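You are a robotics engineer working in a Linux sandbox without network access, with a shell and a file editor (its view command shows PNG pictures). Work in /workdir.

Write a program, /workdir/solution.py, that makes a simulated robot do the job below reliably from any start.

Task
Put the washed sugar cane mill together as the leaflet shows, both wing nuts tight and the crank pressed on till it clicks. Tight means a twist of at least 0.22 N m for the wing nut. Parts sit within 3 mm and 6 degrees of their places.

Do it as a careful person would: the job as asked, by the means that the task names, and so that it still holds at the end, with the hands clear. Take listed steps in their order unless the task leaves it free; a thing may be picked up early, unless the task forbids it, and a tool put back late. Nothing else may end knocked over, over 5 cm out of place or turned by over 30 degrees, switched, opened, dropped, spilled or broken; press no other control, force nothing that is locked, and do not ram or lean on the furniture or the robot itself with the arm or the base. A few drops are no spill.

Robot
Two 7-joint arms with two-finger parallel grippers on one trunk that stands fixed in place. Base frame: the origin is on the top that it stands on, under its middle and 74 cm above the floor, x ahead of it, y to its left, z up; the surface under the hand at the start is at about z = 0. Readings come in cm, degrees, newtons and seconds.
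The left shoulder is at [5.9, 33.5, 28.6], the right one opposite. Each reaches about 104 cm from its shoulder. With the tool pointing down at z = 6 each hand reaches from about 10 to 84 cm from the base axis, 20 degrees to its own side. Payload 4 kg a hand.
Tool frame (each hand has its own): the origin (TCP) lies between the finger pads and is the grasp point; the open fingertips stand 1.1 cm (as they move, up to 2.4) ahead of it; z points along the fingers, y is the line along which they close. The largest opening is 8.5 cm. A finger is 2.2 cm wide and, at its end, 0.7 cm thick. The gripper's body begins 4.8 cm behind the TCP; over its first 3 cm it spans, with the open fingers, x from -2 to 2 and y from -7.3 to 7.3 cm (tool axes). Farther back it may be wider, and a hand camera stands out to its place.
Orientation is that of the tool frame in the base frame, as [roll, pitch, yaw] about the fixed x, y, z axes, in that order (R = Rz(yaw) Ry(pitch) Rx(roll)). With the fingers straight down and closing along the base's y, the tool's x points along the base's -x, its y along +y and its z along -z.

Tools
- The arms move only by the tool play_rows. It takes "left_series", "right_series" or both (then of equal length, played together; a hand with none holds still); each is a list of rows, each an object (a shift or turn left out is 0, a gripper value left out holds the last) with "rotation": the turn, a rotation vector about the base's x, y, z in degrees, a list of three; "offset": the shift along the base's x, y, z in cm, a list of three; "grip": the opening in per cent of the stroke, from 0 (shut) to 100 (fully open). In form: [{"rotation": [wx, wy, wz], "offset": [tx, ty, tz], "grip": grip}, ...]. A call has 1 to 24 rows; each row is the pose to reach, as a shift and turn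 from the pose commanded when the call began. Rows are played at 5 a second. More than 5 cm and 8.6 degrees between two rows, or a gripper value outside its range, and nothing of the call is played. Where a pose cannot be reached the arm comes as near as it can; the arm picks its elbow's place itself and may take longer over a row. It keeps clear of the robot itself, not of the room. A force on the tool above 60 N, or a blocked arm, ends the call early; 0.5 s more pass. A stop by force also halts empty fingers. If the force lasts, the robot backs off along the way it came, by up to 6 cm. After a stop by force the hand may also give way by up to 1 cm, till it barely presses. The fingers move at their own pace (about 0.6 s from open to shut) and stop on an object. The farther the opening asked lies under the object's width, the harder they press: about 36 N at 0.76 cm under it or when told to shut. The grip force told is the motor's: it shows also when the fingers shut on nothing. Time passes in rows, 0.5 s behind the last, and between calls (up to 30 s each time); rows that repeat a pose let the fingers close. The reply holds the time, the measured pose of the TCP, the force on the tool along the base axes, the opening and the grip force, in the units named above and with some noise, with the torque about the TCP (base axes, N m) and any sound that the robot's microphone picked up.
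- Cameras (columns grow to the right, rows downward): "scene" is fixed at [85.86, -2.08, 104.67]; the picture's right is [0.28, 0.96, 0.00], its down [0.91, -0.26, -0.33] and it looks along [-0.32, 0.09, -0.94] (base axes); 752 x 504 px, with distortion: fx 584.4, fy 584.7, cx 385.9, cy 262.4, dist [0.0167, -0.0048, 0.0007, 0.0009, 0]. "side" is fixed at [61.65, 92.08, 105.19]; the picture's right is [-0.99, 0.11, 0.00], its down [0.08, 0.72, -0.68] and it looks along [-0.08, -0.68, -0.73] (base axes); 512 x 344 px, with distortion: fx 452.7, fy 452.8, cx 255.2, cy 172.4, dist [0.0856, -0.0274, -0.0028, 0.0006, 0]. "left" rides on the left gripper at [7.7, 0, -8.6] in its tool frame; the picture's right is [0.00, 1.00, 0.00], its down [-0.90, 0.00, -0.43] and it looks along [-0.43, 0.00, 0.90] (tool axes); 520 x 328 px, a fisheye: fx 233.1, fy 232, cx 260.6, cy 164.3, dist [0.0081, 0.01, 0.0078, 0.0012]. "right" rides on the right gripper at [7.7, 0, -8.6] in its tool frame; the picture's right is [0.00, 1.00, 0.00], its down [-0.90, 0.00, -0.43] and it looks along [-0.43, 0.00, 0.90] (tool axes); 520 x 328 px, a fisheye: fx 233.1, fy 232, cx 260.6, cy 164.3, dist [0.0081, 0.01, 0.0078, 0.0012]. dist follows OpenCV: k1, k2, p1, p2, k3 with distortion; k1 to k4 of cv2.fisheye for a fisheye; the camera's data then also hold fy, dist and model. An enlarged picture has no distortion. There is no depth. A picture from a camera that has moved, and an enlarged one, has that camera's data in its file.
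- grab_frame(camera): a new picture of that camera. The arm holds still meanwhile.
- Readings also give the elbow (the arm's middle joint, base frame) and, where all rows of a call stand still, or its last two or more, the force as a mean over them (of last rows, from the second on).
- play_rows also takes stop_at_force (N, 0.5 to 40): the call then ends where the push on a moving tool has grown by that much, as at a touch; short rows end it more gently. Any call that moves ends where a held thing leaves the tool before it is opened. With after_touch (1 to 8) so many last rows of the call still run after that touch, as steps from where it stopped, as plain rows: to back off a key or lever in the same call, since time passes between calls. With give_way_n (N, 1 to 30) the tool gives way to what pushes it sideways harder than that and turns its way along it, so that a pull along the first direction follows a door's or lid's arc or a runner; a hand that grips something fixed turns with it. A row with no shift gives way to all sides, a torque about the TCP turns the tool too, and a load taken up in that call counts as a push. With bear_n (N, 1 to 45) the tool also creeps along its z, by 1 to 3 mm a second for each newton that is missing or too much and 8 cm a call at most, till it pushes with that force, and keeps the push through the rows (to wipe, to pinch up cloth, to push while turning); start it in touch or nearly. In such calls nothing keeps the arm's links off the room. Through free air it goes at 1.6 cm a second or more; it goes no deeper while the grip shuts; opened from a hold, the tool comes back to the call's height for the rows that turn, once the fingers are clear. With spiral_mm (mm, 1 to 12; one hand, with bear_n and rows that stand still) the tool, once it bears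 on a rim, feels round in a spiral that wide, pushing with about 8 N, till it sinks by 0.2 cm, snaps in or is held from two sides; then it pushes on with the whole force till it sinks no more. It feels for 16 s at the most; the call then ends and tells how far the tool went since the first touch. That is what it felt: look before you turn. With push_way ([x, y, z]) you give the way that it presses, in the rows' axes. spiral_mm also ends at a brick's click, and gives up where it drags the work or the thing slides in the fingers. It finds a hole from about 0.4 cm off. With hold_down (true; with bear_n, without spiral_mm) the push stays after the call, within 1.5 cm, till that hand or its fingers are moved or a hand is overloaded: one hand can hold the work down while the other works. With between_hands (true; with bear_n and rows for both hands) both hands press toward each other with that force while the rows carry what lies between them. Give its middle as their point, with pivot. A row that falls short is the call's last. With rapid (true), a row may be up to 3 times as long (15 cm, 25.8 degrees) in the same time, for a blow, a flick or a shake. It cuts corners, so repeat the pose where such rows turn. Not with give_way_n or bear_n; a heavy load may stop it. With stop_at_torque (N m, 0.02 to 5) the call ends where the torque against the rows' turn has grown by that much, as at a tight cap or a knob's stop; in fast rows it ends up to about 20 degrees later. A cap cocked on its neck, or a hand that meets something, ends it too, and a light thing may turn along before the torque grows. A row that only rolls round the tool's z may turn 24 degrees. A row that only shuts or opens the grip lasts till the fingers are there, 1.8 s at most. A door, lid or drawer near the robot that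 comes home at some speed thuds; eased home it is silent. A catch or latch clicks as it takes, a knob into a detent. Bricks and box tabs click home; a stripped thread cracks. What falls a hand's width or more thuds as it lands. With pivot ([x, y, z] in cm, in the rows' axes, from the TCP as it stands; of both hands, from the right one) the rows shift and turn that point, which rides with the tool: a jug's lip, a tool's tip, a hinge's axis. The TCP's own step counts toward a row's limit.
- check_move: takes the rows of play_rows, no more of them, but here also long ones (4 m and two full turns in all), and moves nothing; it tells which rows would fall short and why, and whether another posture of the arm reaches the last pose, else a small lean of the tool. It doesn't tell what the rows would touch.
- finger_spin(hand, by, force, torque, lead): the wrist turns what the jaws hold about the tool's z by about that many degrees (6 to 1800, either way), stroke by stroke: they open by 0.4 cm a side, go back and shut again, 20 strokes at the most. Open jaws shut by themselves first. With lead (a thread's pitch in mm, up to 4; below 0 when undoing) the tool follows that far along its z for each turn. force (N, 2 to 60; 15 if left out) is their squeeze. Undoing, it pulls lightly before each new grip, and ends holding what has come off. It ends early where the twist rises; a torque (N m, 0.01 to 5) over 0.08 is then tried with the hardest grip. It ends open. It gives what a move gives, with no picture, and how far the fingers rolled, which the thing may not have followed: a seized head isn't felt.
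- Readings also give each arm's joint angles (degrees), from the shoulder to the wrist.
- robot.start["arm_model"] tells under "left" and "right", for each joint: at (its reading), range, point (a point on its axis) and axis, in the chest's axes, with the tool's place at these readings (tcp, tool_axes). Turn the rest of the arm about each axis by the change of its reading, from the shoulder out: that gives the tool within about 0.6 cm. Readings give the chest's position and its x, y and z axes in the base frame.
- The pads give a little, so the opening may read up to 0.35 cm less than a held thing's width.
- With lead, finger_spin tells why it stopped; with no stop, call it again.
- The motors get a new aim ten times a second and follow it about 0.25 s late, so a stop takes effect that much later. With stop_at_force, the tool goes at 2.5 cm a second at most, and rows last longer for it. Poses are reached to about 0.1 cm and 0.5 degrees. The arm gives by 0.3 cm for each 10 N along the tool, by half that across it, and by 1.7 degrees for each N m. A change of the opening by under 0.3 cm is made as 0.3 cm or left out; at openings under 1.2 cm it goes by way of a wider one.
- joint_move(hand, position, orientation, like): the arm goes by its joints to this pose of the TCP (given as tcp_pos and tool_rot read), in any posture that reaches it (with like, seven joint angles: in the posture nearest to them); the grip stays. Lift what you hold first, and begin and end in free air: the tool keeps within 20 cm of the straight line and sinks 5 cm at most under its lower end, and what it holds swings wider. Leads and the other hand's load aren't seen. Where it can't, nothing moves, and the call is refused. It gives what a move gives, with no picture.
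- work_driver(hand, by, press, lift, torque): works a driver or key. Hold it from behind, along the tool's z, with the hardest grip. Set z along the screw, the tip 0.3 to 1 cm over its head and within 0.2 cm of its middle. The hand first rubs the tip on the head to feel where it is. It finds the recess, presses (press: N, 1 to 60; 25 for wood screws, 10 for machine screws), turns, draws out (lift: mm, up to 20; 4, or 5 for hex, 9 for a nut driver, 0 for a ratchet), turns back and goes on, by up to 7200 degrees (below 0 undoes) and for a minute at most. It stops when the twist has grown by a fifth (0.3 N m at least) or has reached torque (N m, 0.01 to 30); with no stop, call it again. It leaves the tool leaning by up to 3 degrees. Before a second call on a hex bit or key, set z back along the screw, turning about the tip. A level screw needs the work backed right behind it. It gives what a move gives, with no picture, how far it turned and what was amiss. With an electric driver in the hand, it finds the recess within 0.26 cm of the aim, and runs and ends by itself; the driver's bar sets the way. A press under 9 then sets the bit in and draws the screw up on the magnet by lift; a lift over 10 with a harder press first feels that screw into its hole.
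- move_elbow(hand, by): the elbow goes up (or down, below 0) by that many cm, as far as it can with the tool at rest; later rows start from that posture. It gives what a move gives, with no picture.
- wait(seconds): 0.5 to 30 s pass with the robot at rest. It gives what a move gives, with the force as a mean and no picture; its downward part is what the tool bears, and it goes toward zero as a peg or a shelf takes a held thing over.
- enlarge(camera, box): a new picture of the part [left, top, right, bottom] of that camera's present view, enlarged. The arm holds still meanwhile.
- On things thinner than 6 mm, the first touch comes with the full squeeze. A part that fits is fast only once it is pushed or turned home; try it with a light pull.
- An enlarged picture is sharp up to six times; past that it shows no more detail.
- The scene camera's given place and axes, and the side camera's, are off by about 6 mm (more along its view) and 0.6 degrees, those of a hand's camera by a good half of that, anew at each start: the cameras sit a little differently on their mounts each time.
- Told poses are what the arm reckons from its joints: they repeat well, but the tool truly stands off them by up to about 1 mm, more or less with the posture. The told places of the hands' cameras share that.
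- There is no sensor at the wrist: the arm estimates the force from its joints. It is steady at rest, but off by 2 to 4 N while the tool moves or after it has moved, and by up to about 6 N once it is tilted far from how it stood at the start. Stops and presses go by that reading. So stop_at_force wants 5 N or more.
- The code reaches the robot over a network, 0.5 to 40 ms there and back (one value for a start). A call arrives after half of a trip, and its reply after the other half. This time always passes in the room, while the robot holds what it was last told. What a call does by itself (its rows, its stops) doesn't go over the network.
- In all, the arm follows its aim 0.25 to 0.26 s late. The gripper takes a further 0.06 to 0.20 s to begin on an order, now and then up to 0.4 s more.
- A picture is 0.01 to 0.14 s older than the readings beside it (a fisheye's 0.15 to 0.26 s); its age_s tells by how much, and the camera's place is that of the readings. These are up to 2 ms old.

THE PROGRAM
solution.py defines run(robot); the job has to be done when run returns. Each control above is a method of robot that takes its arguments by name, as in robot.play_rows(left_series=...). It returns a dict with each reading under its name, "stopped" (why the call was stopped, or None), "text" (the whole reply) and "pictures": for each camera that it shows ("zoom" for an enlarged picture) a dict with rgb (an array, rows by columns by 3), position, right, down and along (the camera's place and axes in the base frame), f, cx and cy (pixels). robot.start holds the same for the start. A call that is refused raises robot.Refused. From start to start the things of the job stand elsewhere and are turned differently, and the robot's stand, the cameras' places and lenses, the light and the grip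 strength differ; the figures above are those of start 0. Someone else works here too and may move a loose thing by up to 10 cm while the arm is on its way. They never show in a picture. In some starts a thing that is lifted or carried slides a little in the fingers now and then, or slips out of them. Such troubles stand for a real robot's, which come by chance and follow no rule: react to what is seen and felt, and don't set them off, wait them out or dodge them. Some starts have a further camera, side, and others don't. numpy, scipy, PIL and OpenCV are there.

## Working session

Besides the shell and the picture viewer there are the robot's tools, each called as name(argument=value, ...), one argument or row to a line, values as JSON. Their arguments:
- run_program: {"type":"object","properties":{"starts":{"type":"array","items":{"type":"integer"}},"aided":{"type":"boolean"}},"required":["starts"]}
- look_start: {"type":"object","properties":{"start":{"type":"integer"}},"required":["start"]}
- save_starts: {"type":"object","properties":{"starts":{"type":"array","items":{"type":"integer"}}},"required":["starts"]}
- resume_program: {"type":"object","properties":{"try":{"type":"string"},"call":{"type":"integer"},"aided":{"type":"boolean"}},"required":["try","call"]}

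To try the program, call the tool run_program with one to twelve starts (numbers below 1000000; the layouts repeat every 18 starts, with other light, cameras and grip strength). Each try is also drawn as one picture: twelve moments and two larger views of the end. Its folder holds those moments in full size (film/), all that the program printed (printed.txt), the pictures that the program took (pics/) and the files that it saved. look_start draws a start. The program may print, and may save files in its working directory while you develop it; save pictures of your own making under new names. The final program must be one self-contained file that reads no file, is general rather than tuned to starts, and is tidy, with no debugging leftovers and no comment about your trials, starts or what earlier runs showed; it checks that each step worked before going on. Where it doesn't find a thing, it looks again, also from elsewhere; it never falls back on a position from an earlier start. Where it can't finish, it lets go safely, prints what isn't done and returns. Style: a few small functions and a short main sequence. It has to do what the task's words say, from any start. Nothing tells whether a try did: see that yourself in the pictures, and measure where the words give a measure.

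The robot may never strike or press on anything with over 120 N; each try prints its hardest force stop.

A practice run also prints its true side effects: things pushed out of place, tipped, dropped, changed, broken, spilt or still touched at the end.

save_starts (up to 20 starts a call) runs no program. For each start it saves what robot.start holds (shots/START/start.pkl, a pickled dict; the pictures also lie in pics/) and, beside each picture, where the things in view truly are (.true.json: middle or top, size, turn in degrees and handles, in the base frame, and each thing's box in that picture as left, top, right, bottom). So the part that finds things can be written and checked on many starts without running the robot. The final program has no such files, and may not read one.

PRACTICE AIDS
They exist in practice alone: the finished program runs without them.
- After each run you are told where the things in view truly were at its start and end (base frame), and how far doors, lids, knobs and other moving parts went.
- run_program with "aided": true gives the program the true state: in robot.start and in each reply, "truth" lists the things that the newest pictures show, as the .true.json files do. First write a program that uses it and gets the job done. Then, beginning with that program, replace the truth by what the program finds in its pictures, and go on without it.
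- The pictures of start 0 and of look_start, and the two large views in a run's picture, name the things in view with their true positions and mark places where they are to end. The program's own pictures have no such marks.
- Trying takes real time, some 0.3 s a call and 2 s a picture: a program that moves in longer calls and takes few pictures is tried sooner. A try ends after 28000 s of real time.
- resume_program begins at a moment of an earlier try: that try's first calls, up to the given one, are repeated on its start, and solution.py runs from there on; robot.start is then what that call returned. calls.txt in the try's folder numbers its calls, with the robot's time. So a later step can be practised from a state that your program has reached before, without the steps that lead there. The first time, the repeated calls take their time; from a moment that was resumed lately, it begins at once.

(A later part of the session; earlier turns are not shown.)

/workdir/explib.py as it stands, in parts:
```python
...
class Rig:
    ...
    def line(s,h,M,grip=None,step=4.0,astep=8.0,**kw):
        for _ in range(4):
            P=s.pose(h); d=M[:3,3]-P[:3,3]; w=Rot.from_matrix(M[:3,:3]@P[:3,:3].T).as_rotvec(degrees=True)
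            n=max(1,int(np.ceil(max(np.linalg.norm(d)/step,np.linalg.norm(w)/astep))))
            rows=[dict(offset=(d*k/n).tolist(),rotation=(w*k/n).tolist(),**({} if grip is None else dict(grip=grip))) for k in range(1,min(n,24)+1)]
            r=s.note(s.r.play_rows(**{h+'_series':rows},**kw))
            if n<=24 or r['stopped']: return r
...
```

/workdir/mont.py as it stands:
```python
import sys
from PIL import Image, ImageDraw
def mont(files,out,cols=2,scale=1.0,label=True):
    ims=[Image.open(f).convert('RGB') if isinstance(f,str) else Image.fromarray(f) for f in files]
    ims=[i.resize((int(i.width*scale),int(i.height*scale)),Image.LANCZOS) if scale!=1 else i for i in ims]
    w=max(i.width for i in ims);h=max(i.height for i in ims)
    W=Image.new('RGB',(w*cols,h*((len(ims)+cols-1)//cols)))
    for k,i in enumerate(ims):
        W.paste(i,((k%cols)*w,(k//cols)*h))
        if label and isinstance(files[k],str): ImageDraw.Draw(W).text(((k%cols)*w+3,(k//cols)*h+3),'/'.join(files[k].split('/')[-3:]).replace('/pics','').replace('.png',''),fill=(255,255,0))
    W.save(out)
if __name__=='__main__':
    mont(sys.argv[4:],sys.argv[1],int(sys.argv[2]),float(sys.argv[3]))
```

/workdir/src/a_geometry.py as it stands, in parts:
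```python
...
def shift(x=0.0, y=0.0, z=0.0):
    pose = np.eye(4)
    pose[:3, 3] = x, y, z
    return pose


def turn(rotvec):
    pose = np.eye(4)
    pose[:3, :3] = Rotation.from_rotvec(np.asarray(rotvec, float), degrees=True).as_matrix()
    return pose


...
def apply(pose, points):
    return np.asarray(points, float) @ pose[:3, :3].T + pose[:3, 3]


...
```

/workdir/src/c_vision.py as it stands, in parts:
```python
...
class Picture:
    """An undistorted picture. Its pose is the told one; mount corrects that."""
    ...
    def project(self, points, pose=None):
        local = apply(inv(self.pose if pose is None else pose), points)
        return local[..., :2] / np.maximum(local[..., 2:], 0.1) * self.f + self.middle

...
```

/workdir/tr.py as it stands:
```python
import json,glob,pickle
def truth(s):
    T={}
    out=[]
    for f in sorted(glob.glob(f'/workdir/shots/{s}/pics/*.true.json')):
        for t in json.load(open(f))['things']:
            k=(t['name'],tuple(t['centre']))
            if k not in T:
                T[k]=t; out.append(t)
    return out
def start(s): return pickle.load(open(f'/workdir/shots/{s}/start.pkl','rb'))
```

run_program(
  starts=[24,25,26,27,28,29,30,31,32,33,34,35],
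  aided=true,
)

```text
start 24: the program ran to its end; ended at 32 s after 24 calls; force stops 0; side effects: none; picture: runs/009_start24/film.png
truly, at the start (base frame, cm): blue mill frame middle [45.8, -4.3, 7.6], turned 127.0 degrees; juice pan middle [74.7, -26.6, 1.9], turned -41.0 degrees; sieve plate middle [67.2, -13.4, 2.9], turned 135.0 degrees; grooved lower roller middle [23.2, 13.5, 2.8], turned -140.0 degrees; fluted drive roller middle [16.6, 9.7, 2.8], turned -139.0 degrees; brass bearing block middle [73.5, -15.8, 2.4], turned -170.0 degrees; brass bearing block middle [62.6, -17.2, 2.4], turned 19.0 degrees; blue top plate middle [56.8, -27.5, 1.6], turned 49.0 degrees; wing nut middle [23.3, 24.8, 1.9], turned 131.0 degrees; wing nut middle [22.1, 37.0, 0.8], turned -22.0 degrees; mill crank middle [34.1, 18.6, 2.1], turned -139.0 degrees; long dark parts board middle [25.2, 16.5, 0.8], turned 131.0 degrees
truly, at the end (base frame, cm): blue mill frame middle [45.8, -4.3, 7.6], turned 127.0 degrees; juice pan middle [74.7, -26.6, 1.9], turned -41.0 degrees; sieve plate middle [67.2, -13.4, 2.9], turned 135.0 degrees; grooved lower roller middle [23.2, 13.5, 2.8], turned -140.0 degrees; fluted drive roller middle [16.6, 9.7, 2.8], turned -139.0 degrees; brass bearing block middle [73.5, -15.8, 2.4], turned -170.0 degrees; brass bearing block middle [62.6, -17.2, 2.4], turned 19.0 degrees; blue top plate middle [56.8, -27.5, 1.6], turned 49.0 degrees; wing nut middle [23.3, 24.8, 1.9], turned 131.0 degrees; wing nut middle [22.1, 37.0, 0.8], turned -22.0 degrees; mill crank middle [34.1, 18.6, 2.1], turned -139.0 degrees
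real 32.238924503326416

start 25: the program ran to its end; ended at 33 s after 24 calls; force stops 0; side effects: none; picture: runs/009_start25/film.png
truly, at the start (base frame, cm): blue mill frame middle [51.3, -4.7, 7.6], turned 73.0 degrees; juice pan middle [51.0, -47.6, 1.7], turned -5.0 degrees; sieve plate middle [59.3, -27.2, 2.9], turned 90.0 degrees; grooved lower roller middle [48.5, 24.0, 2.8], turned -178.0 degrees; fluted drive roller middle [40.9, 25.1, 2.8], turned -177.0 degrees; brass bearing block middle [54.4, -33.7, 2.4], turned -123.0 degrees; brass bearing block middle [54.9, -21.2, 2.4], turned 27.0 degrees; blue top plate middle [44.3, -27.2, 2.0], turned 90.0 degrees; wing nut middle [61.0, 30.4, 1.6], turned 84.0 degrees; wing nut middle [59.5, 41.0, 0.8], turned -49.0 degrees; mill crank middle [60.2, 21.5, 2.1], turned -177.0 degrees; cane mill leaflet middle [21.6, -6.4, 13.3], turned 93.0 degrees; long dark parts board middle [51.9, 25.2, 0.8], turned 93.0 degrees; wide dark parts board middle [51.8, -32.7, 0.9], turned 90.0 degrees
truly, at the end (base frame, cm): blue mill frame middle [51.3, -4.7, 7.6], turned 73.0 degrees; juice pan middle [51.0, -47.6, 1.7], turned -5.0 degrees; sieve plate middle [59.3, -27.2, 2.9], turned 90.0 degrees; grooved lower roller middle [48.5, 24.0, 2.8], turned -178.0 degrees; fluted drive roller middle [40.9, 25.1, 2.8], turned -177.0 degrees; brass bearing block middle [54.4, -33.7, 2.4], turned -123.0 degrees; brass bearing block middle [54.9, -21.2, 2.4], turned 27.0 degrees; blue top plate middle [44.3, -27.2, 2.0], turned 90.0 degrees; wing nut middle [61.0, 30.4, 1.6], turned 84.0 degrees; wing nut middle [59.5, 41.0, 0.8], turned -49.0 degrees; mill crank middle [60.2, 21.5, 2.1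], turned -177.0 degrees
real 31.326189756393433

start 26: the program ran to its end; ended at 34 s after 24 calls; force stops 0; side effects: none; picture: runs/009_start26/film.png
truly, at the start (base frame, cm): blue mill frame middle [46.7, 9.7, 7.6], turned 97.0 degrees; juice pan middle [44.1, -35.1, 1.7], turned 147.0 degrees; sieve plate middle [53.2, -12.8, 2.9], turned 96.0 degrees; grooved lower roller middle [42.6, 42.4, 2.8], turned 174.0 degrees; fluted drive roller middle [35.2, 44.1, 2.8], turned 175.0 degrees; brass bearing block middle [46.4, -19.4, 2.4], turned 18.0 degrees; brass bearing block middle [46.7, -3.5, 1.6], turned 118.0 degrees; blue top plate middle [38.3, -14.3, 2.0], turned 96.0 degrees; wing nut middle [48.5, 49.3, 1.5], turned -55.0 degrees; wing nut middle [55.5, 53.9, 1.5], turned -34.0 degrees; mill crank middle [54.1, 38.7, 2.1], turned 178.0 degrees; cane mill leaflet middle [15.7, -0.9, 13.3], turned 90.0 degrees; long dark parts board middle [46.2, 43.2, 0.8], turned 88.0 degrees; wide dark parts board middle [46.3, -19.0, 0.9], turned 96.0 degrees
truly, at the end (base frame, cm): blue mill frame middle [46.7, 9.7, 7.6], turned 97.0 degrees; juice pan middle [44.1, -35.1, 1.7], turned 147.0 degrees; sieve plate middle [53.2, -12.8, 2.9], turned 96.0 degrees; grooved lower roller middle [42.6, 42.4, 2.8], turned 174.0 degrees; fluted drive roller middle [35.2, 44.1, 2.8], turned 175.0 degrees; brass bearing block middle [46.4, -19.4, 2.4], turned 18.0 degrees; brass bearing block middle [46.7, -3.5, 1.6], turned 118.0 degrees; blue top plate middle [38.3, -14.3, 2.0], turned 96.0 degrees; wing nut middle [48.5, 49.3, 1.5], turned -55.0 degrees; wing nut middle [55.5, 53.9, 1.5], turned -34.0 degrees; mill crank middle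 [54.1, 38.7, 2.1], turned 178.0 degrees
real 30.511503219604492

start 27: the program ran to its end; ended at 34 s after 24 calls; force stops 0; side effects: none; picture: runs/009_start27/film.png
truly, at the start (base frame, cm): blue mill frame middle [45.4, -4.1, 7.6], turned 140.0 degrees; juice pan middle [73.1, -33.7, 1.9], turned 169.0 degrees; sieve plate middle [69.0, -14.1, 2.9], turned 135.0 degrees; grooved lower roller middle [26.2, 15.8, 2.8], turned -121.0 degrees; fluted drive roller middle [21.4, 9.8, 2.8], turned -120.0 degrees; brass bearing block middle [66.6, -21.5, 2.4], turned 135.0 degrees; brass bearing block middle [53.9, -12.3, 1.6], turned -48.0 degrees; blue top plate middle [54.7, -26.1, 2.0], turned -41.0 degrees; wing nut middle [24.2, 26.9, 1.6], turned -99.0 degrees; wing nut middle [28.1, 30.9, 1.6], turned 122.0 degrees; mill crank middle [34.4, 24.5, 2.1], turned -118.0 degrees; cane mill leaflet middle [23.6, -24.8, 13.3], turned 134.0 degrees; wide dark parts board middle [67.7, -23.3, 0.9], turned 135.0 degrees; long dark parts board middle [26.9, 19.4, 0.8], turned 152.0 degrees
truly, at the end (base frame, cm): blue mill frame middle [45.4, -4.1, 7.6], turned 140.0 degrees; juice pan middle [73.1, -33.7, 1.9], turned 169.0 degrees; sieve plate middle [69.0, -14.1, 2.9], turned 135.0 degrees; grooved lower roller middle [26.2, 15.8, 2.8], turned -121.0 degrees; fluted drive roller middle [21.4, 9.8, 2.8], turned -120.0 degrees; brass bearing block middle [66.6, -21.5, 2.4], turned 135.0 degrees; brass bearing block middle [53.9, -12.3, 1.6], turned -48.0 degrees; blue top plate middle [54.7, -26.1, 2.0], turned -41.0 degrees; wing nut middle [24.2, 26.9, 1.6], turned -99.0 degrees; wing nut middle [28.1, 30.9, 1.6], turned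 122.0 degrees; mill crank middle [34.4, 24.5, 2.1], turned -118.0 degrees
real 33.2805917263031

start 28: the program ran to its end; ended at 33 s after 24 calls; force stops 0; side effects: none; picture: runs/009_start28/film.png
truly, at the start (base frame, cm): blue mill frame middle [47.8, -3.9, 7.6], turned 126.0 degrees; juice pan middle [80.3, -25.0, 1.9], turned -141.0 degrees; sieve plate middle [67.2, -13.4, 2.9], turned 135.0 degrees; grooved lower roller middle [24.9, 14.1, 2.8], turned -134.0 degrees; fluted drive roller middle [18.8, 9.6, 2.8], turned -133.0 degrees; brass bearing block middle [65.9, -21.3, 2.4], turned 80.0 degrees; brass bearing block middle [61.5, -5.1, 0.9], turned -49.0 degrees; blue top plate middle [53.2, -24.4, 1.6], turned 17.0 degrees; wing nut middle [29.0, 24.5, 1.6], turned 179.0 degrees; wing nut middle [21.3, 35.8, 0.8], turned -38.0 degrees; mill crank middle [35.1, 20.4, 2.1], turned -133.0 degrees; cane mill leaflet middle [26.2, -26.6, 13.3], turned 133.0 degrees; long dark parts board middle [26.6, 17.3, 0.8], turned 137.0 degrees; wide dark parts board middle [65.8, -22.6, 0.9], turned 135.0 degrees
truly, at the end (base frame, cm): blue mill frame middle [47.8, -3.9, 7.6], turned 126.0 degrees; juice pan middle [80.3, -25.0, 1.9], turned -141.0 degrees; sieve plate middle [67.2, -13.4, 2.9], turned 135.0 degrees; grooved lower roller middle [24.9, 14.1, 2.8], turned -134.0 degrees; fluted drive roller middle [18.8, 9.6, 2.8], turned -133.0 degrees; brass bearing block middle [65.9, -21.3, 2.4], turned 80.0 degrees; brass bearing block middle [61.5, -5.1, 0.9], turned -49.0 degrees; blue top plate middle [53.2, -24.4, 1.6], turned 17.0 degrees; wing nut middle [29.0, 24.5, 1.6], turned 179.0 degrees; wing nut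 middle [21.3, 35.8, 0.8], turned -38.0 degrees; mill crank middle [35.1, 20.4, 2.1], turned -133.0 degrees
real 30.56956171989441

start 29: the program ran to its end; ended at 34 s after 24 calls; force stops 0; side effects: none; picture: runs/009_start29/film.png
truly, at the start (base frame, cm): blue mill frame middle [44.8, -1.8, 7.6], turned 125.0 degrees; juice pan middle [74.5, -29.3, 1.9], turned -115.0 degrees; sieve plate middle [67.2, -13.4, 2.9], turned 135.0 degrees; grooved lower roller middle [26.2, 17.8, 2.8], turned -142.0 degrees; fluted drive roller middle [19.5, 14.2, 2.8], turned -141.0 degrees; brass bearing block middle [64.7, -20.8, 2.4], turned 135.0 degrees; brass bearing block middle [56.7, -9.6, 1.6], turned 169.0 degrees; blue top plate middle [56.6, -24.0, 2.0], turned 135.0 degrees; wing nut middle [25.2, 27.6, 1.6], turned 106.0 degrees; wing nut middle [22.3, 38.2, 0.8], turned -24.0 degrees; mill crank middle [37.2, 22.6, 2.1], turned -141.0 degrees; cane mill leaflet middle [26.5, -25.7, 13.3], turned 131.0 degrees; wide dark parts board middle [65.8, -22.6, 0.9], turned 135.0 degrees; long dark parts board middle [28.3, 20.8, 0.8], turned 129.0 degrees
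truly, at the end (base frame, cm): blue mill frame middle [44.8, -1.8, 7.6], turned 125.0 degrees; juice pan middle [74.5, -29.3, 1.9], turned -115.0 degrees; sieve plate middle [67.2, -13.4, 2.9], turned 135.0 degrees; grooved lower roller middle [26.2, 17.8, 2.8], turned -142.0 degrees; fluted drive roller middle [19.5, 14.2, 2.8], turned -141.0 degrees; brass bearing block middle [64.7, -20.8, 2.4], turned 135.0 degrees; brass bearing block middle [56.7, -9.6, 1.6], turned 169.0 degrees; blue top plate middle [56.6, -24.0, 2.0], turned 135.0 degrees; wing nut middle [25.2, 27.6, 1.6], turned 106.0 degrees; wing nut middle [22.3, 38.2, 0.8], turned -24.0 degrees; mill crank middle [37.2, 22.6, 2.1], turned -141.0 degrees
real 30.286507606506348

start 30: the program ran to its end; ended at 34 s after 24 calls; force stops 0; side effects: none; picture: runs/009_start30/film.png
truly, at the start (base frame, cm): blue mill frame middle [49.6, -1.3, 7.6], turned 153.0 degrees; juice pan middle [80.3, -29.3, 1.7], turned -129.0 degrees; sieve plate middle [66.5, -11.7, 2.9], turned 139.0 degrees; grooved lower roller middle [22.6, 16.3, 2.8], turned -136.0 degrees; fluted drive roller middle [16.3, 12.0, 2.8], turned -135.0 degrees; brass bearing block middle [73.4, -16.6, 2.4], turned 47.0 degrees; brass bearing block middle [59.2, -14.7, 2.4], turned 139.0 degrees; blue top plate middle [59.7, -29.9, 1.6], turned 176.0 degrees; wing nut middle [28.7, 28.3, 1.6], turned 76.0 degrees; wing nut middle [23.7, 32.2, 1.6], turned -52.0 degrees; mill crank middle [33.1, 22.2, 2.1], turned -135.0 degrees; cane mill leaflet middle [27.9, -27.5, 13.3], turned 129.0 degrees; long dark parts board middle [24.4, 19.5, 0.8], turned 135.0 degrees; wide dark parts board middle [65.7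, -21.0, 0.9], turned 139.0 degrees
truly, at the end (base frame, cm): blue mill frame middle [49.6, -1.3, 7.6], turned 153.0 degrees; juice pan middle [80.3, -29.3, 1.7], turned -129.0 degrees; sieve plate middle [66.5, -11.7, 2.9], turned 139.0 degrees; grooved lower roller middle [22.6, 16.3, 2.8], turned -136.0 degrees; fluted drive roller middle [16.3, 12.0, 2.8], turned -135.0 degrees; brass bearing block middle [73.4, -16.6, 2.4], turned 47.0 degrees; brass bearing block middle [59.2, -14.7, 2.4], turned 139.0 degrees; blue top plate middle [59.7, -29.9, 1.6], turned 176.0 degrees; wing nut middle [28.7, 28.3, 1.6], turned 76.0 degrees; wing nut middle [23.7, 32.2, 1.6], turned -52.0 degrees; mill crank middle [33.1, 22.2, 2.1], turned -135.0 degrees
real 32.84713387489319

start 31: the program ran to its end; ended at 33 s after 24 calls; force stops 0; side effects: none; picture: runs/009_start31/film.png
truly, at the start (base frame, cm): blue mill frame middle [46.5, -3.4, 7.6], turned 110.0 degrees; juice pan middle [79.0, -22.4, 1.9], turned -22.0 degrees; sieve plate middle [66.6, -11.4, 2.9], turned 136.0 degrees; grooved lower roller middle [26.0, 17.1, 2.8], turned -144.0 degrees; fluted drive roller middle [19.2, 13.7, 2.8], turned -143.0 degrees; brass bearing block middle [69.2, -17.8, 2.4], turned 162.0 degrees; brass bearing block middle [63.0, -15.4, 2.4], turned 42.0 degrees; blue top plate middle [54.3, -23.4, 1.6], turned 72.0 degrees; wing nut middle [23.9, 27.4, 1.6], turned -138.0 degrees; wing nut middle [21.3, 36.2, 0.8], turned 116.0 degrees; mill crank middle [37.2, 21.5, 2.1], turned -143.0 degrees; long dark parts board middle [28.2, 20.0, 0.8], turned 127.0 degrees
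truly, at the end (base frame, cm): blue mill frame middle [46.5, -3.4, 7.6], turned 110.0 degrees; juice pan middle [79.0, -22.4, 1.9], turned -22.0 degrees; sieve plate middle [66.6, -11.4, 2.9], turned 136.0 degrees; grooved lower roller middle [26.0, 17.1, 2.8], turned -144.0 degrees; fluted drive roller middle [19.2, 13.7, 2.8], turned -143.0 degrees; brass bearing block middle [69.2, -17.8, 2.4], turned 162.0 degrees; brass bearing block middle [63.0, -15.4, 2.4], turned 42.0 degrees; blue top plate middle [54.3, -23.4, 1.6], turned 72.0 degrees; wing nut middle [23.9, 27.4, 1.6], turned -138.0 degrees; wing nut middle [21.3, 36.2, 0.8], turned 116.0 degrees; mill crank middle [37.2, 21.5, 2.1], turned -143.0 degrees
real 31.772468328475952

start 32: the program ran to its end; ended at 33 s after 24 calls; force stops 0; side effects: none; picture: runs/009_start32/film.png
truly, at the start (base frame, cm): blue mill frame middle [45.5, 0.8, 7.6], turned 112.0 degrees; juice pan middle [41.7, -40.6, 1.8], turned -47.0 degrees; sieve plate middle [53.5, -22.0, 2.9], turned 86.0 degrees; grooved lower roller middle [45.2, 29.9, 2.8], turned -180.0 degrees; fluted drive roller middle [37.6, 31.0, 2.8], turned -179.0 degrees; brass bearing block middle [55.3, -34.0, 2.4], turned -171.0 degrees; brass bearing block middle [50.9, -17.1, 2.4], turned -155.0 degrees; blue top plate middle [35.0, -25.8, 1.6], turned -3.0 degrees; wing nut middle [52.2, 38.8, 1.9], turned 93.0 degrees; wing nut middle [53.8, 43.5, 0.8], turned 27.0 degrees; mill crank middle [56.9, 27.4, 2.1], turned -177.0 degrees; long dark parts board middle [48.6, 31.1, 0.8], turned 93.0 degrees; wide dark parts board middle [45.6, -26.9, 0.9], turned 86.0 degrees; cane mill leaflet middle [16.5,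 5.6, 13.3], turned 88.0 degrees
truly, at the end (base frame, cm): blue mill frame middle [45.5, 0.8, 7.6], turned 112.0 degrees; juice pan middle [41.7, -40.6, 1.8], turned -47.0 degrees; sieve plate middle [53.5, -22.0, 2.9], turned 86.0 degrees; grooved lower roller middle [45.2, 29.9, 2.8], turned -180.0 degrees; fluted drive roller middle [37.6, 31.0, 2.8], turned -179.0 degrees; brass bearing block middle [55.3, -34.0, 2.4], turned -171.0 degrees; brass bearing block middle [50.9, -17.1, 2.4], turned -155.0 degrees; blue top plate middle [35.0, -25.8, 1.6], turned -3.0 degrees; wing nut middle [52.2, 38.8, 1.9], turned 93.0 degrees; wing nut middle [53.8, 43.5, 0.8], turned 27.0 degrees; mill crank middle [56.9, 27.4, 2.1], turned -177.0 degrees
real 32.17179298400879

start 33: the program ran to its end; ended at 33 s after 24 calls; force stops 0; side effects: none; picture: runs/009_start33/film.png
truly, at the start (base frame, cm): blue mill frame middle [49.2, -3.5, 7.6], turned 152.0 degrees; juice pan middle [73.5, -35.5, 1.8], turned 167.0 degrees; sieve plate middle [67.2, -13.4, 2.9], turned 135.0 degrees; grooved lower roller middle [25.3, 16.5, 2.8], turned -139.0 degrees; fluted drive roller middle [18.8, 12.5, 2.8], turned -138.0 degrees; brass bearing block middle [67.0, -18.2, 2.4], turned 29.0 degrees; brass bearing block middle [62.7, -12.8, 2.4], turned -156.0 degrees; blue top plate middle [56.6, -24.0, 2.0], turned 135.0 degrees; wing nut middle [27.0, 30.8, 1.6], turned 46.0 degrees; wing nut middle [20.2, 39.8, 0.8], turned 58.0 degrees; mill crank middle [36.0, 21.8, 2.1], turned -138.0 degrees; long dark parts board middle [27.2, 19.5, 0.8], turned 132.0 degrees; cane mill leaflet middle [30.2, -28.8, 13.3], turned 130.0 degrees; wide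 dark parts board middle [65.8, -22.6, 0.9], turned 135.0 degrees
truly, at the end (base frame, cm): blue mill frame middle [49.2, -3.5, 7.6], turned 152.0 degrees; juice pan middle [73.5, -35.5, 1.8], turned 167.0 degrees; sieve plate middle [67.2, -13.4, 2.9], turned 135.0 degrees; grooved lower roller middle [25.3, 16.5, 2.8], turned -139.0 degrees; fluted drive roller middle [18.8, 12.5, 2.8], turned -138.0 degrees; brass bearing block middle [67.0, -18.2, 2.4], turned 29.0 degrees; brass bearing block middle [62.7, -12.8, 2.4], turned -156.0 degrees; blue top plate middle [56.6, -24.0, 2.0], turned 135.0 degrees; wing nut middle [27.0, 30.8, 1.6], turned 46.0 degrees; wing nut middle [20.2, 39.8, 0.8], turned 58.0 degrees; mill crank middle [36.0, 21.8, 2.1], turned -138.0 degrees
real 31.025920867919922

start 34: the program ran to its end; ended at 34 s after 24 calls; force stops 0; side effects: none; picture: runs/009_start34/film.png
truly, at the start (base frame, cm): blue mill frame middle [51.9, 2.8, 7.6], turned 109.0 degrees; juice pan middle [58.8, -33.5, 1.9], turned -130.0 degrees; sieve plate middle [59.8, -17.5, 2.9], turned 95.0 degrees; grooved lower roller middle [47.2, 37.4, 2.8], turned 170.0 degrees; fluted drive roller middle [39.9, 39.6, 2.8], turned 172.0 degrees; brass bearing block middle [56.8, -20.3, 2.4], turned 26.0 degrees; brass bearing block middle [51.3, -13.2, 2.4], turned -11.0 degrees; blue top plate middle [44.9, -18.7, 2.0], turned 95.0 degrees; wing nut middle [54.3, 44.2, 1.5], turned -157.0 degrees; wing nut middle [54.2, 49.0, 1.6], turned 125.0 degrees; mill crank middle [58.4, 33.0, 2.1], turned 174.0 degrees; long dark parts board middle [50.8, 38.0, 0.8], turned 84.0 degrees; cane mill leaflet middle [19.9, 2.1, 13.3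], turned 80.0 degrees; wide dark parts board middle [52.8, -23.6, 0.9], turned 95.0 degrees
truly, at the end (base frame, cm): blue mill frame middle [51.9, 2.8, 7.6], turned 109.0 degrees; juice pan middle [58.8, -33.5, 1.9], turned -130.0 degrees; sieve plate middle [59.8, -17.5, 2.9], turned 95.0 degrees; grooved lower roller middle [47.2, 37.4, 2.8], turned 170.0 degrees; fluted drive roller middle [39.9, 39.6, 2.8], turned 172.0 degrees; brass bearing block middle [56.8, -20.3, 2.4], turned 26.0 degrees; brass bearing block middle [51.3, -13.2, 2.4], turned -11.0 degrees; blue top plate middle [44.9, -18.7, 2.0], turned 95.0 degrees; wing nut middle [54.3, 44.2, 1.5], turned -157.0 degrees; wing nut middle [54.2, 49.0, 1.6], turned 125.0 degrees; mill crank middle [58.4, 33.0, 2.1], turned 174.0 degrees
real 31.796050548553467

start 35: the program ran to its end; ended at 34 s after 24 calls; force stops 0; side effects: none; picture: runs/009_start35/film.png
truly, at the start (base frame, cm): blue mill frame middle [49.1, -1.3, 7.6], turned 126.0 degrees; juice pan middle [77.4, -31.1, 1.8], turned 146.0 degrees; sieve plate middle [67.2, -13.4, 2.9], turned 135.0 degrees; grooved lower roller middle [26.0, 15.6, 2.8], turned -127.0 degrees; fluted drive roller middle [20.4, 10.4, 2.8], turned -126.0 degrees; brass bearing block middle [68.7, -27.4, 2.4], turned -155.0 degrees; brass bearing block middle [52.0, -13.2, 0.9], turned 175.0 degrees; blue top plate middle [55.2, -25.7, 1.6], turned -103.0 degrees; wing nut middle [24.9, 25.4, 1.6], turned 86.0 degrees; wing nut middle [30.5, 31.5, 1.6], turned 7.0 degrees; mill crank middle [35.4, 23.1, 2.1], turned -126.0 degrees; cane mill leaflet middle [27.6, -27.9, 13.3], turned 143.0 degrees; long dark parts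 board middle [27.3, 19.0, 0.8], turned 144.0 degrees; wide dark parts board middle [65.8, -22.6, 0.9], turned 135.0 degrees
truly, at the end (base frame, cm): blue mill frame middle [49.1, -1.3, 7.6], turned 126.0 degrees; juice pan middle [77.4, -31.1, 1.8], turned 146.0 degrees; sieve plate middle [67.2, -13.4, 2.9], turned 135.0 degrees; grooved lower roller middle [26.0, 15.6, 2.8], turned -127.0 degrees; fluted drive roller middle [20.4, 10.4, 2.8], turned -126.0 degrees; brass bearing block middle [68.7, -27.4, 2.4], turned -155.0 degrees; brass bearing block middle [52.0, -13.2, 0.9], turned 175.0 degrees; blue top plate middle [55.2, -25.7, 1.6], turned -103.0 degrees; wing nut middle [24.9, 25.4, 1.6], turned 86.0 degrees; wing nut middle [30.5, 31.5, 1.6], turned 7.0 degrees; mill crank middle [35.4, 23.1, 2.1], turned -126.0 degrees
real 31.920634746551514
```

```bash
cd /workdir; python3 - <<'EOF'
import pickle,glob
from mont import mont
fs=sorted(glob.glob('runs/00[89]_start*/log.pkl'),key=lambda f:int(f.split('start')[1].split('/')[0]))
mont([pickle.load(open(f,'rb'))[0]['rgb'] for f in fs],'/tmp/a.png',4,0.64)
EOF
```

```text
(no output)
```

View /tmp/a.png

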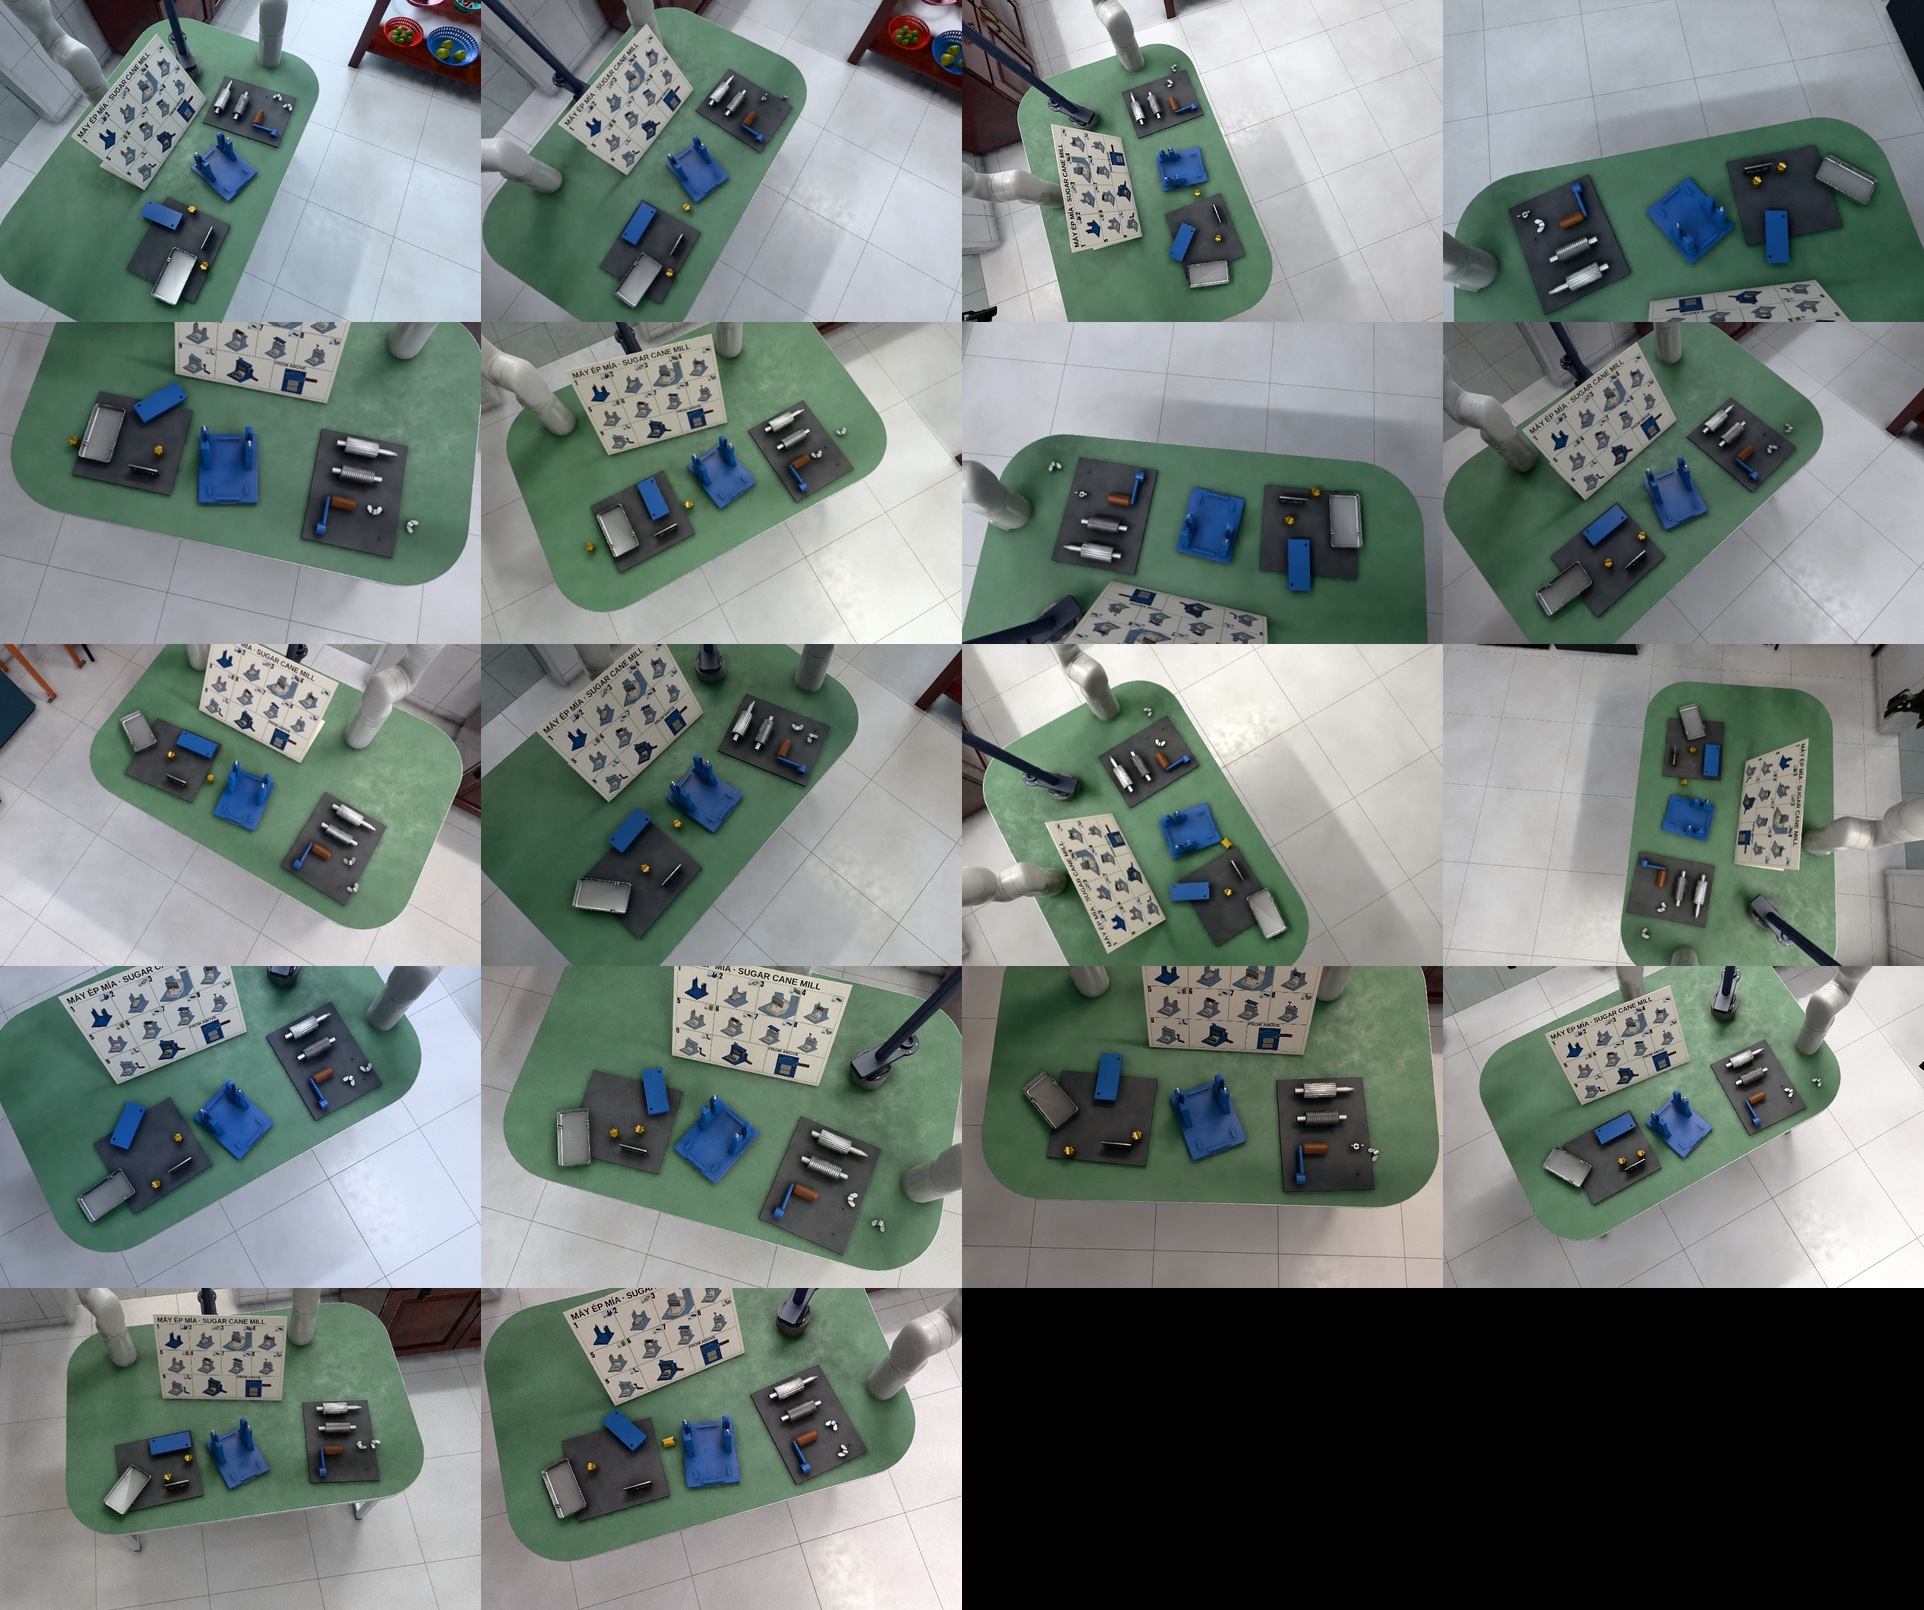

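```bash
cd /workdir; python3 - <<'EOF'
import pickle,glob
from mont import mont
fs=sorted(glob.glob('shots/*/pics/000_side.png'),key=lambda f:int(f.split('/')[1]))
mont(fs[:12],'/tmp/a.png',4,0.9)
L=pickle.load(open('runs/009_start31/log.pkl','rb'))
L2=pickle.load(open('runs/008_start21/log.pkl','rb'))
mont([p['rgb'] for p in L[10:]+L2[10:]],'/tmp/b.png',4,0.9)
EOF
```

```text
(no output)
```

View /tmp/a.png

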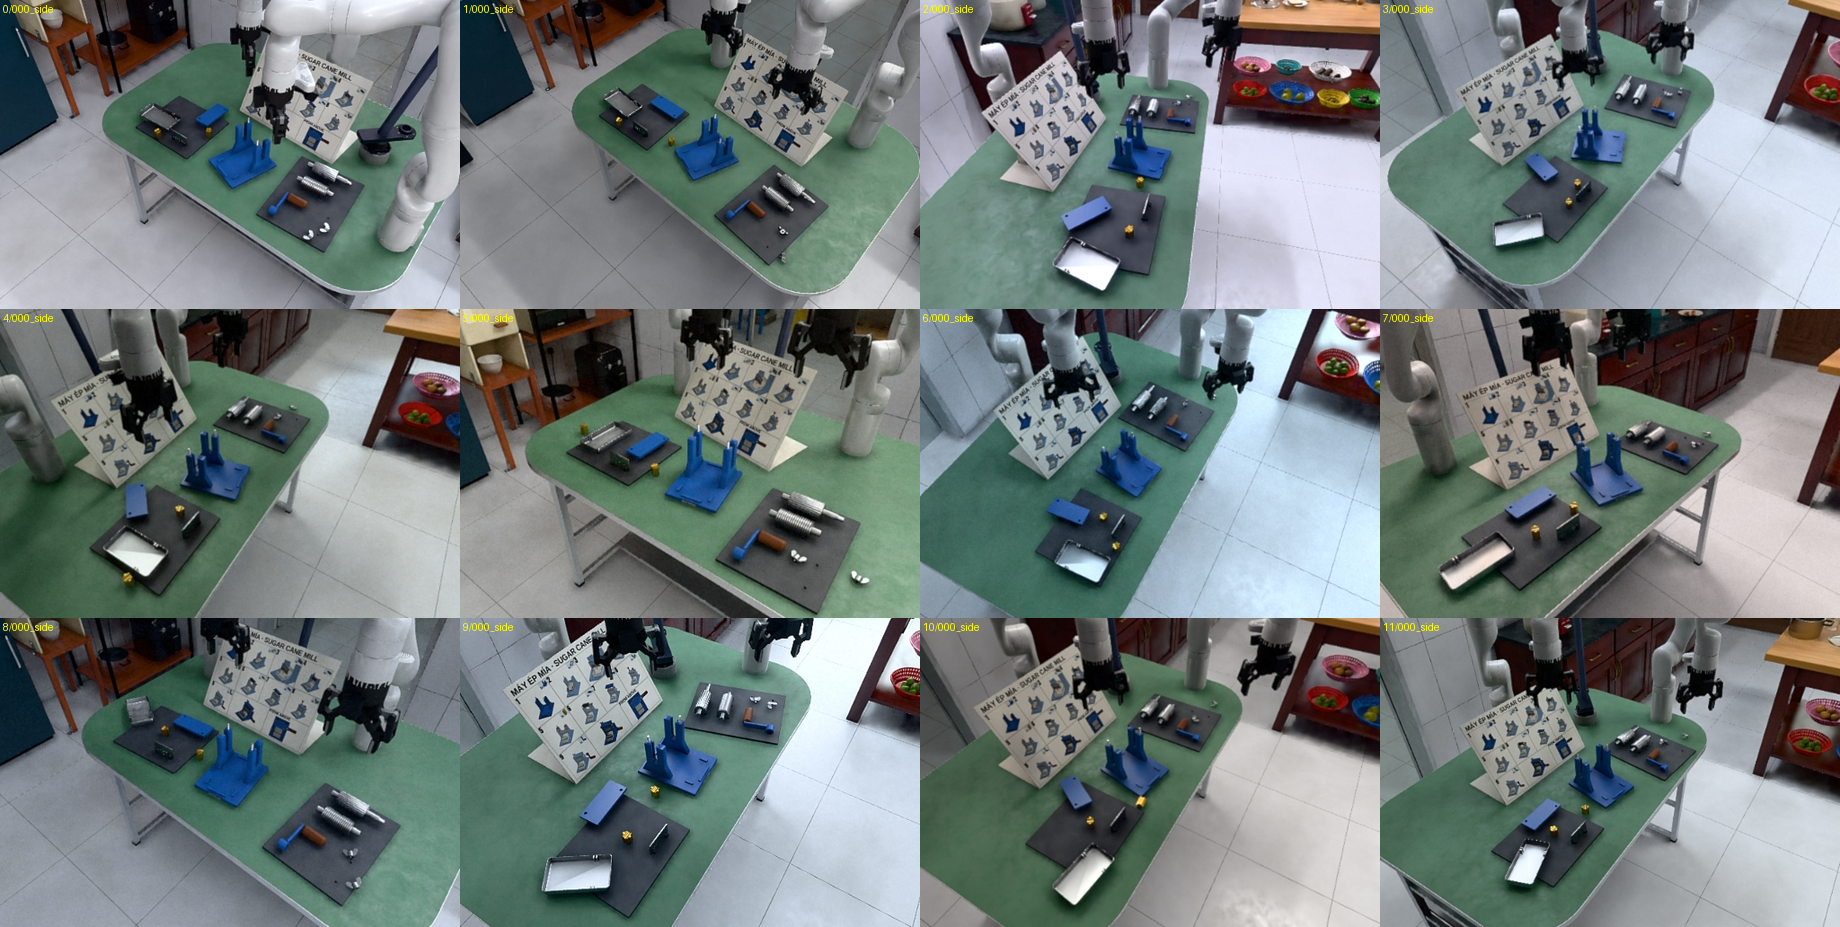

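View /tmp/b.png

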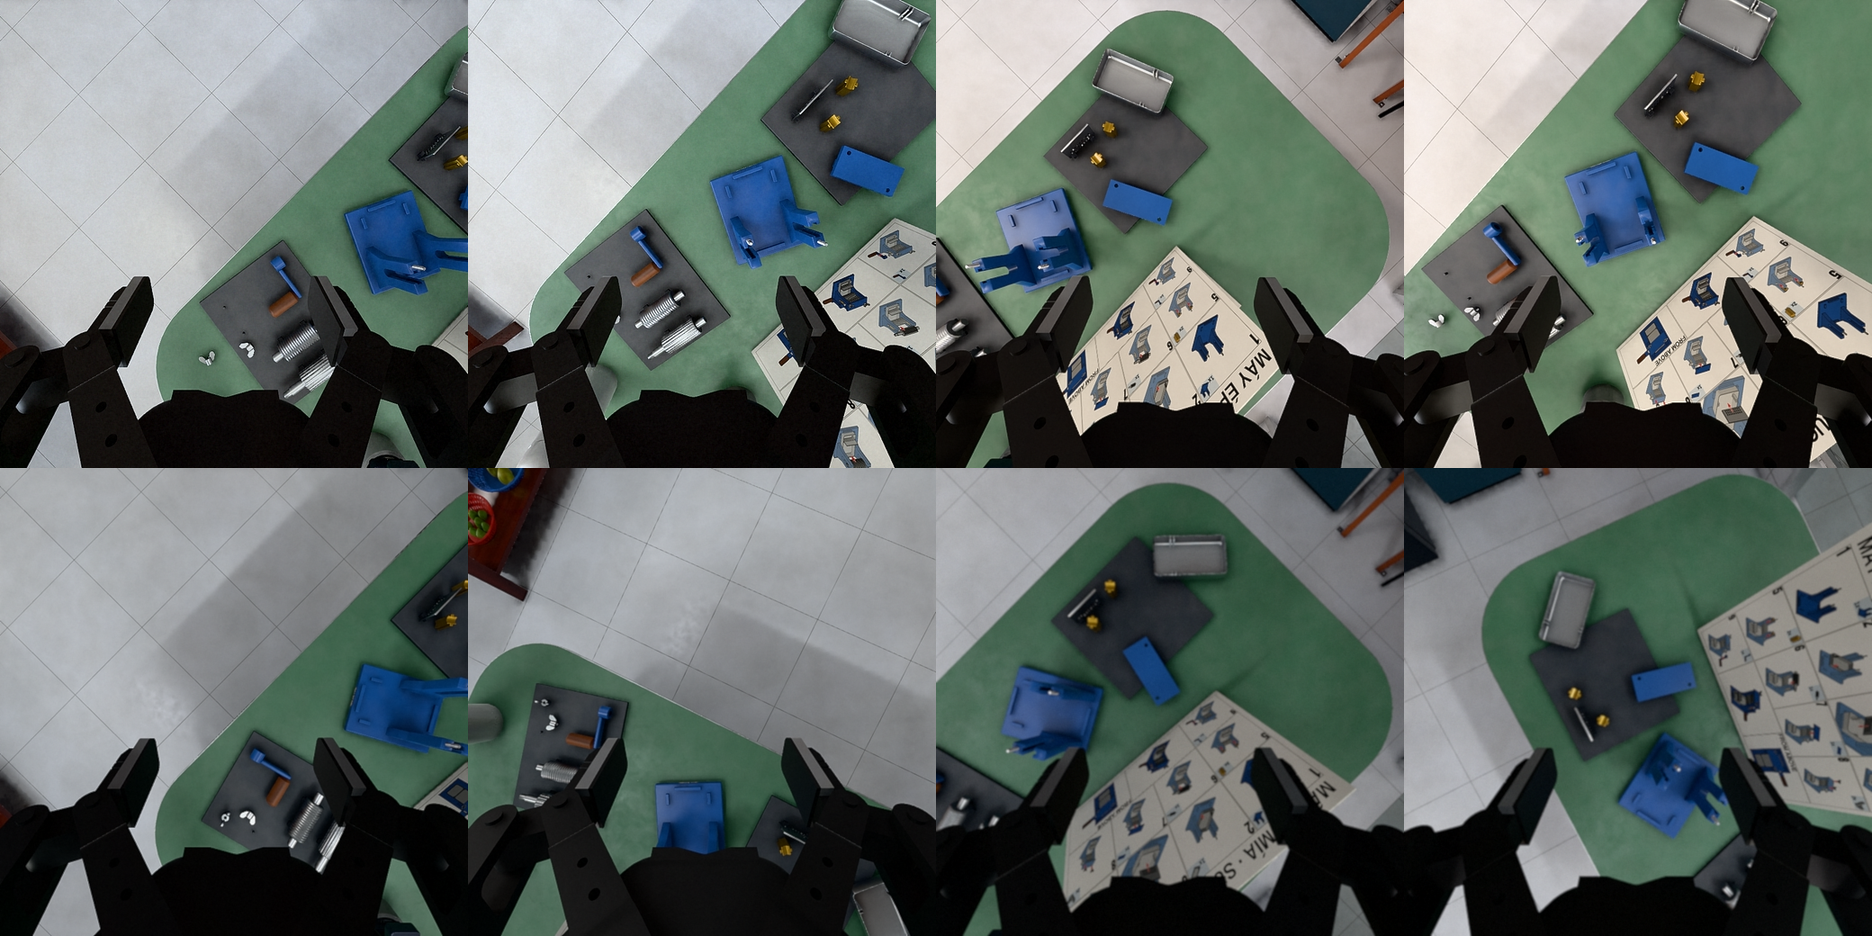

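```bash
cd /workdir; cat > /tmp/l1.py <<'EOF'
import sys; sys.path.insert(0,'/workdir')
from devlib import *
import tr
L=pickle.load(open('runs/009_start34/log.pkl','rb'))
def mosaic(tiles,f=1600):
    ext=np.array([[(np.array(c)-[t['cx'],t['cy']])/t['f']*f for c in((0,0),t['rgb'].shape[1::-1])] for t in tiles]).reshape(-1,2)
    lo,hi=ext.min(0),ext.max(0); size=tuple((hi-lo).astype(int)); out=np.zeros((size[1],size[0],3),np.uint8)
    for t in tiles:
        k=f/t['f']; M=np.array([[k,0,-t['cx']*k-lo[0]],[0,k,-t['cy']*k-lo[1]]])
        cv2.warpAffine(t['rgb'],M,size,out,cv2.INTER_LINEAR,cv2.BORDER_TRANSPARENT)
    return dict(tiles[0],rgb=out,f=f,cx=-lo[0],cy=-lo[1])
P=Picture(mosaic(L[1:10]),np.eye(4))
pose=shift(19.9,2.1,0)@turn(Z*80)
u,v=np.meshgrid(np.arange(-25,25,.05),np.arange(36,-3,-.05))
a=np.arctan2(26.5,19.3)
pts=apply(pose,np.stack([u,-9.65+v*np.cos(a),v*np.sin(a)],-1))
im=cv2.remap(P.rgb,P.project(pts).astype(np.float32),None,cv2.INTER_LINEAR)
for k in range(-25,25,5): cv2.putText(im,str(k),(int((k+25)*20),12),0,.4,(255,0,0)); cv2.line(im,(int((k+25)*20),0),(int((k+25)*20),20),(255,0,0))
for k in range(0,36,5): cv2.putText(im,str(k),(0,int((36-k)*20)),0,.4,(255,0,0)); cv2.line(im,(0,int((36-k)*20)),(30,int((36-k)*20)),(255,0,0))
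L=pickle.load(open('runs/009_start31/log.pkl','rb')); P2=Picture(mosaic(L[1:10]),np.eye(4)); im2=P2.rgb.copy()
for z in (0,5,10,15,20,40):
    for c in ((0,0),(6,33)):
        r=9 if c[0]==0 else 5
        q=P2.project(np.array([[c[0]+r*np.cos(t),c[1]+r*np.sin(t),z] for t in np.linspace(0,6.28,40)])).astype(np.int32); cv2.polylines(im2,[q],True,(255,0,0),1)
mont([im,cv2.resize(im2,None,fx=.42,fy=.42,interpolation=cv2.INTER_AREA)],'/tmp/a.png',2)
for s in range(18):
    print(s,[(t['name'][:9],t['size']) for t in tr.truth(s) if 'board' in t['name'] or 'leaf' in t['name']], {t['name'] for t in tr.truth(s)}-{t['name'] for t in tr.truth(0)})
EOF
python3 /tmp/l1.py
```

```text
0 [('cane mill', [42.0, 19.3, 26.5]), ('long dark', [23.0, 30.0, 1.6]), ('wide dark', [26.0, 24.0, 1.8])] set()
1 [('cane mill', [42.0, 19.3, 26.5]), ('long dark', [23.0, 30.0, 1.6]), ('wide dark', [26.0, 24.0, 1.8])] set()
2 [('cane mill', [42.0, 19.3, 26.5]), ('long dark', [23.0, 30.0, 1.6]), ('wide dark', [26.0, 24.0, 1.8])] set()
3 [('cane mill', [42.0, 19.3, 26.5]), ('long dark', [23.0, 30.0, 1.6]), ('wide dark', [26.0, 24.0, 1.8])] set()
4 [('long dark', [23.0, 30.0, 1.6]), ('wide dark', [26.0, 24.0, 1.8]), ('cane mill', [42.0, 19.3, 26.5])] set()
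5 [('cane mill', [42.0, 19.3, 26.5]), ('long dark', [23.0, 30.0, 1.6]), ('wide dark', [26.0, 24.0, 1.8])] set()
6 [('cane mill', [42.0, 19.3, 26.5]), ('long dark', [23.0, 30.0, 1.6]), ('wide dark', [26.0, 24.0, 1.8])] set()
7 [('cane mill', [42.0, 19.3, 26.5]), ('long dark', [23.0, 30.0, 1.6]), ('wide dark', [26.0, 24.0, 1.8])] set()
8 [('cane mill', [42.0, 19.3, 26.5]), ('long dark', [23.0, 30.0, 1.6]), ('wide dark', [26.0, 24.0, 1.8])] set()
9 [('long dark', [23.0, 30.0, 1.6]), ('cane mill', [42.0, 19.3, 26.5]), ('wide dark', [26.0, 24.0, 1.8])] set()
10 [('cane mill', [42.0, 19.3, 26.5]), ('wide dark', [26.0, 24.0, 1.8]), ('long dark', [23.0, 30.0, 1.6])] set()
11 [('cane mill', [42.0, 19.3, 26.5]), ('long dark', [23.0, 30.0, 1.6]), ('wide dark', [26.0, 24.0, 1.8])] set()
12 [('cane mill', [42.0, 19.3, 26.5]), ('long dark', [23.0, 30.0, 1.6]), ('wide dark', [26.0, 24.0, 1.8])] set()
13 [('long dark', [23.0, 30.0, 1.6]), ('cane mill', [42.0, 19.3, 26.5]), ('wide dark', [26.0, 24.0, 1.8])] set()
14 [('long dark', [23.0, 30.0, 1.6]), ('wide dark', [26.0, 24.0, 1.8]), ('cane mill', [42.0, 19.3, 26.5])] set()
15 [('long dark', [23.0, 30.0, 1.6]), ('cane mill', [42.0, 19.3, 26.5])] set()
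16 [('cane mill', [42.0, 19.3, 26.5]), ('long dark', [23.0, 30.0, 1.6]), ('wide dark', [26.0, 24.0, 1.8])] set()
17 [('cane mill', [42.0, 19.3, 26.5]), ('long dark', [23.0, 30.0, 1.6]), ('wide dark', [26.0, 24.0, 1.8])] set()
```

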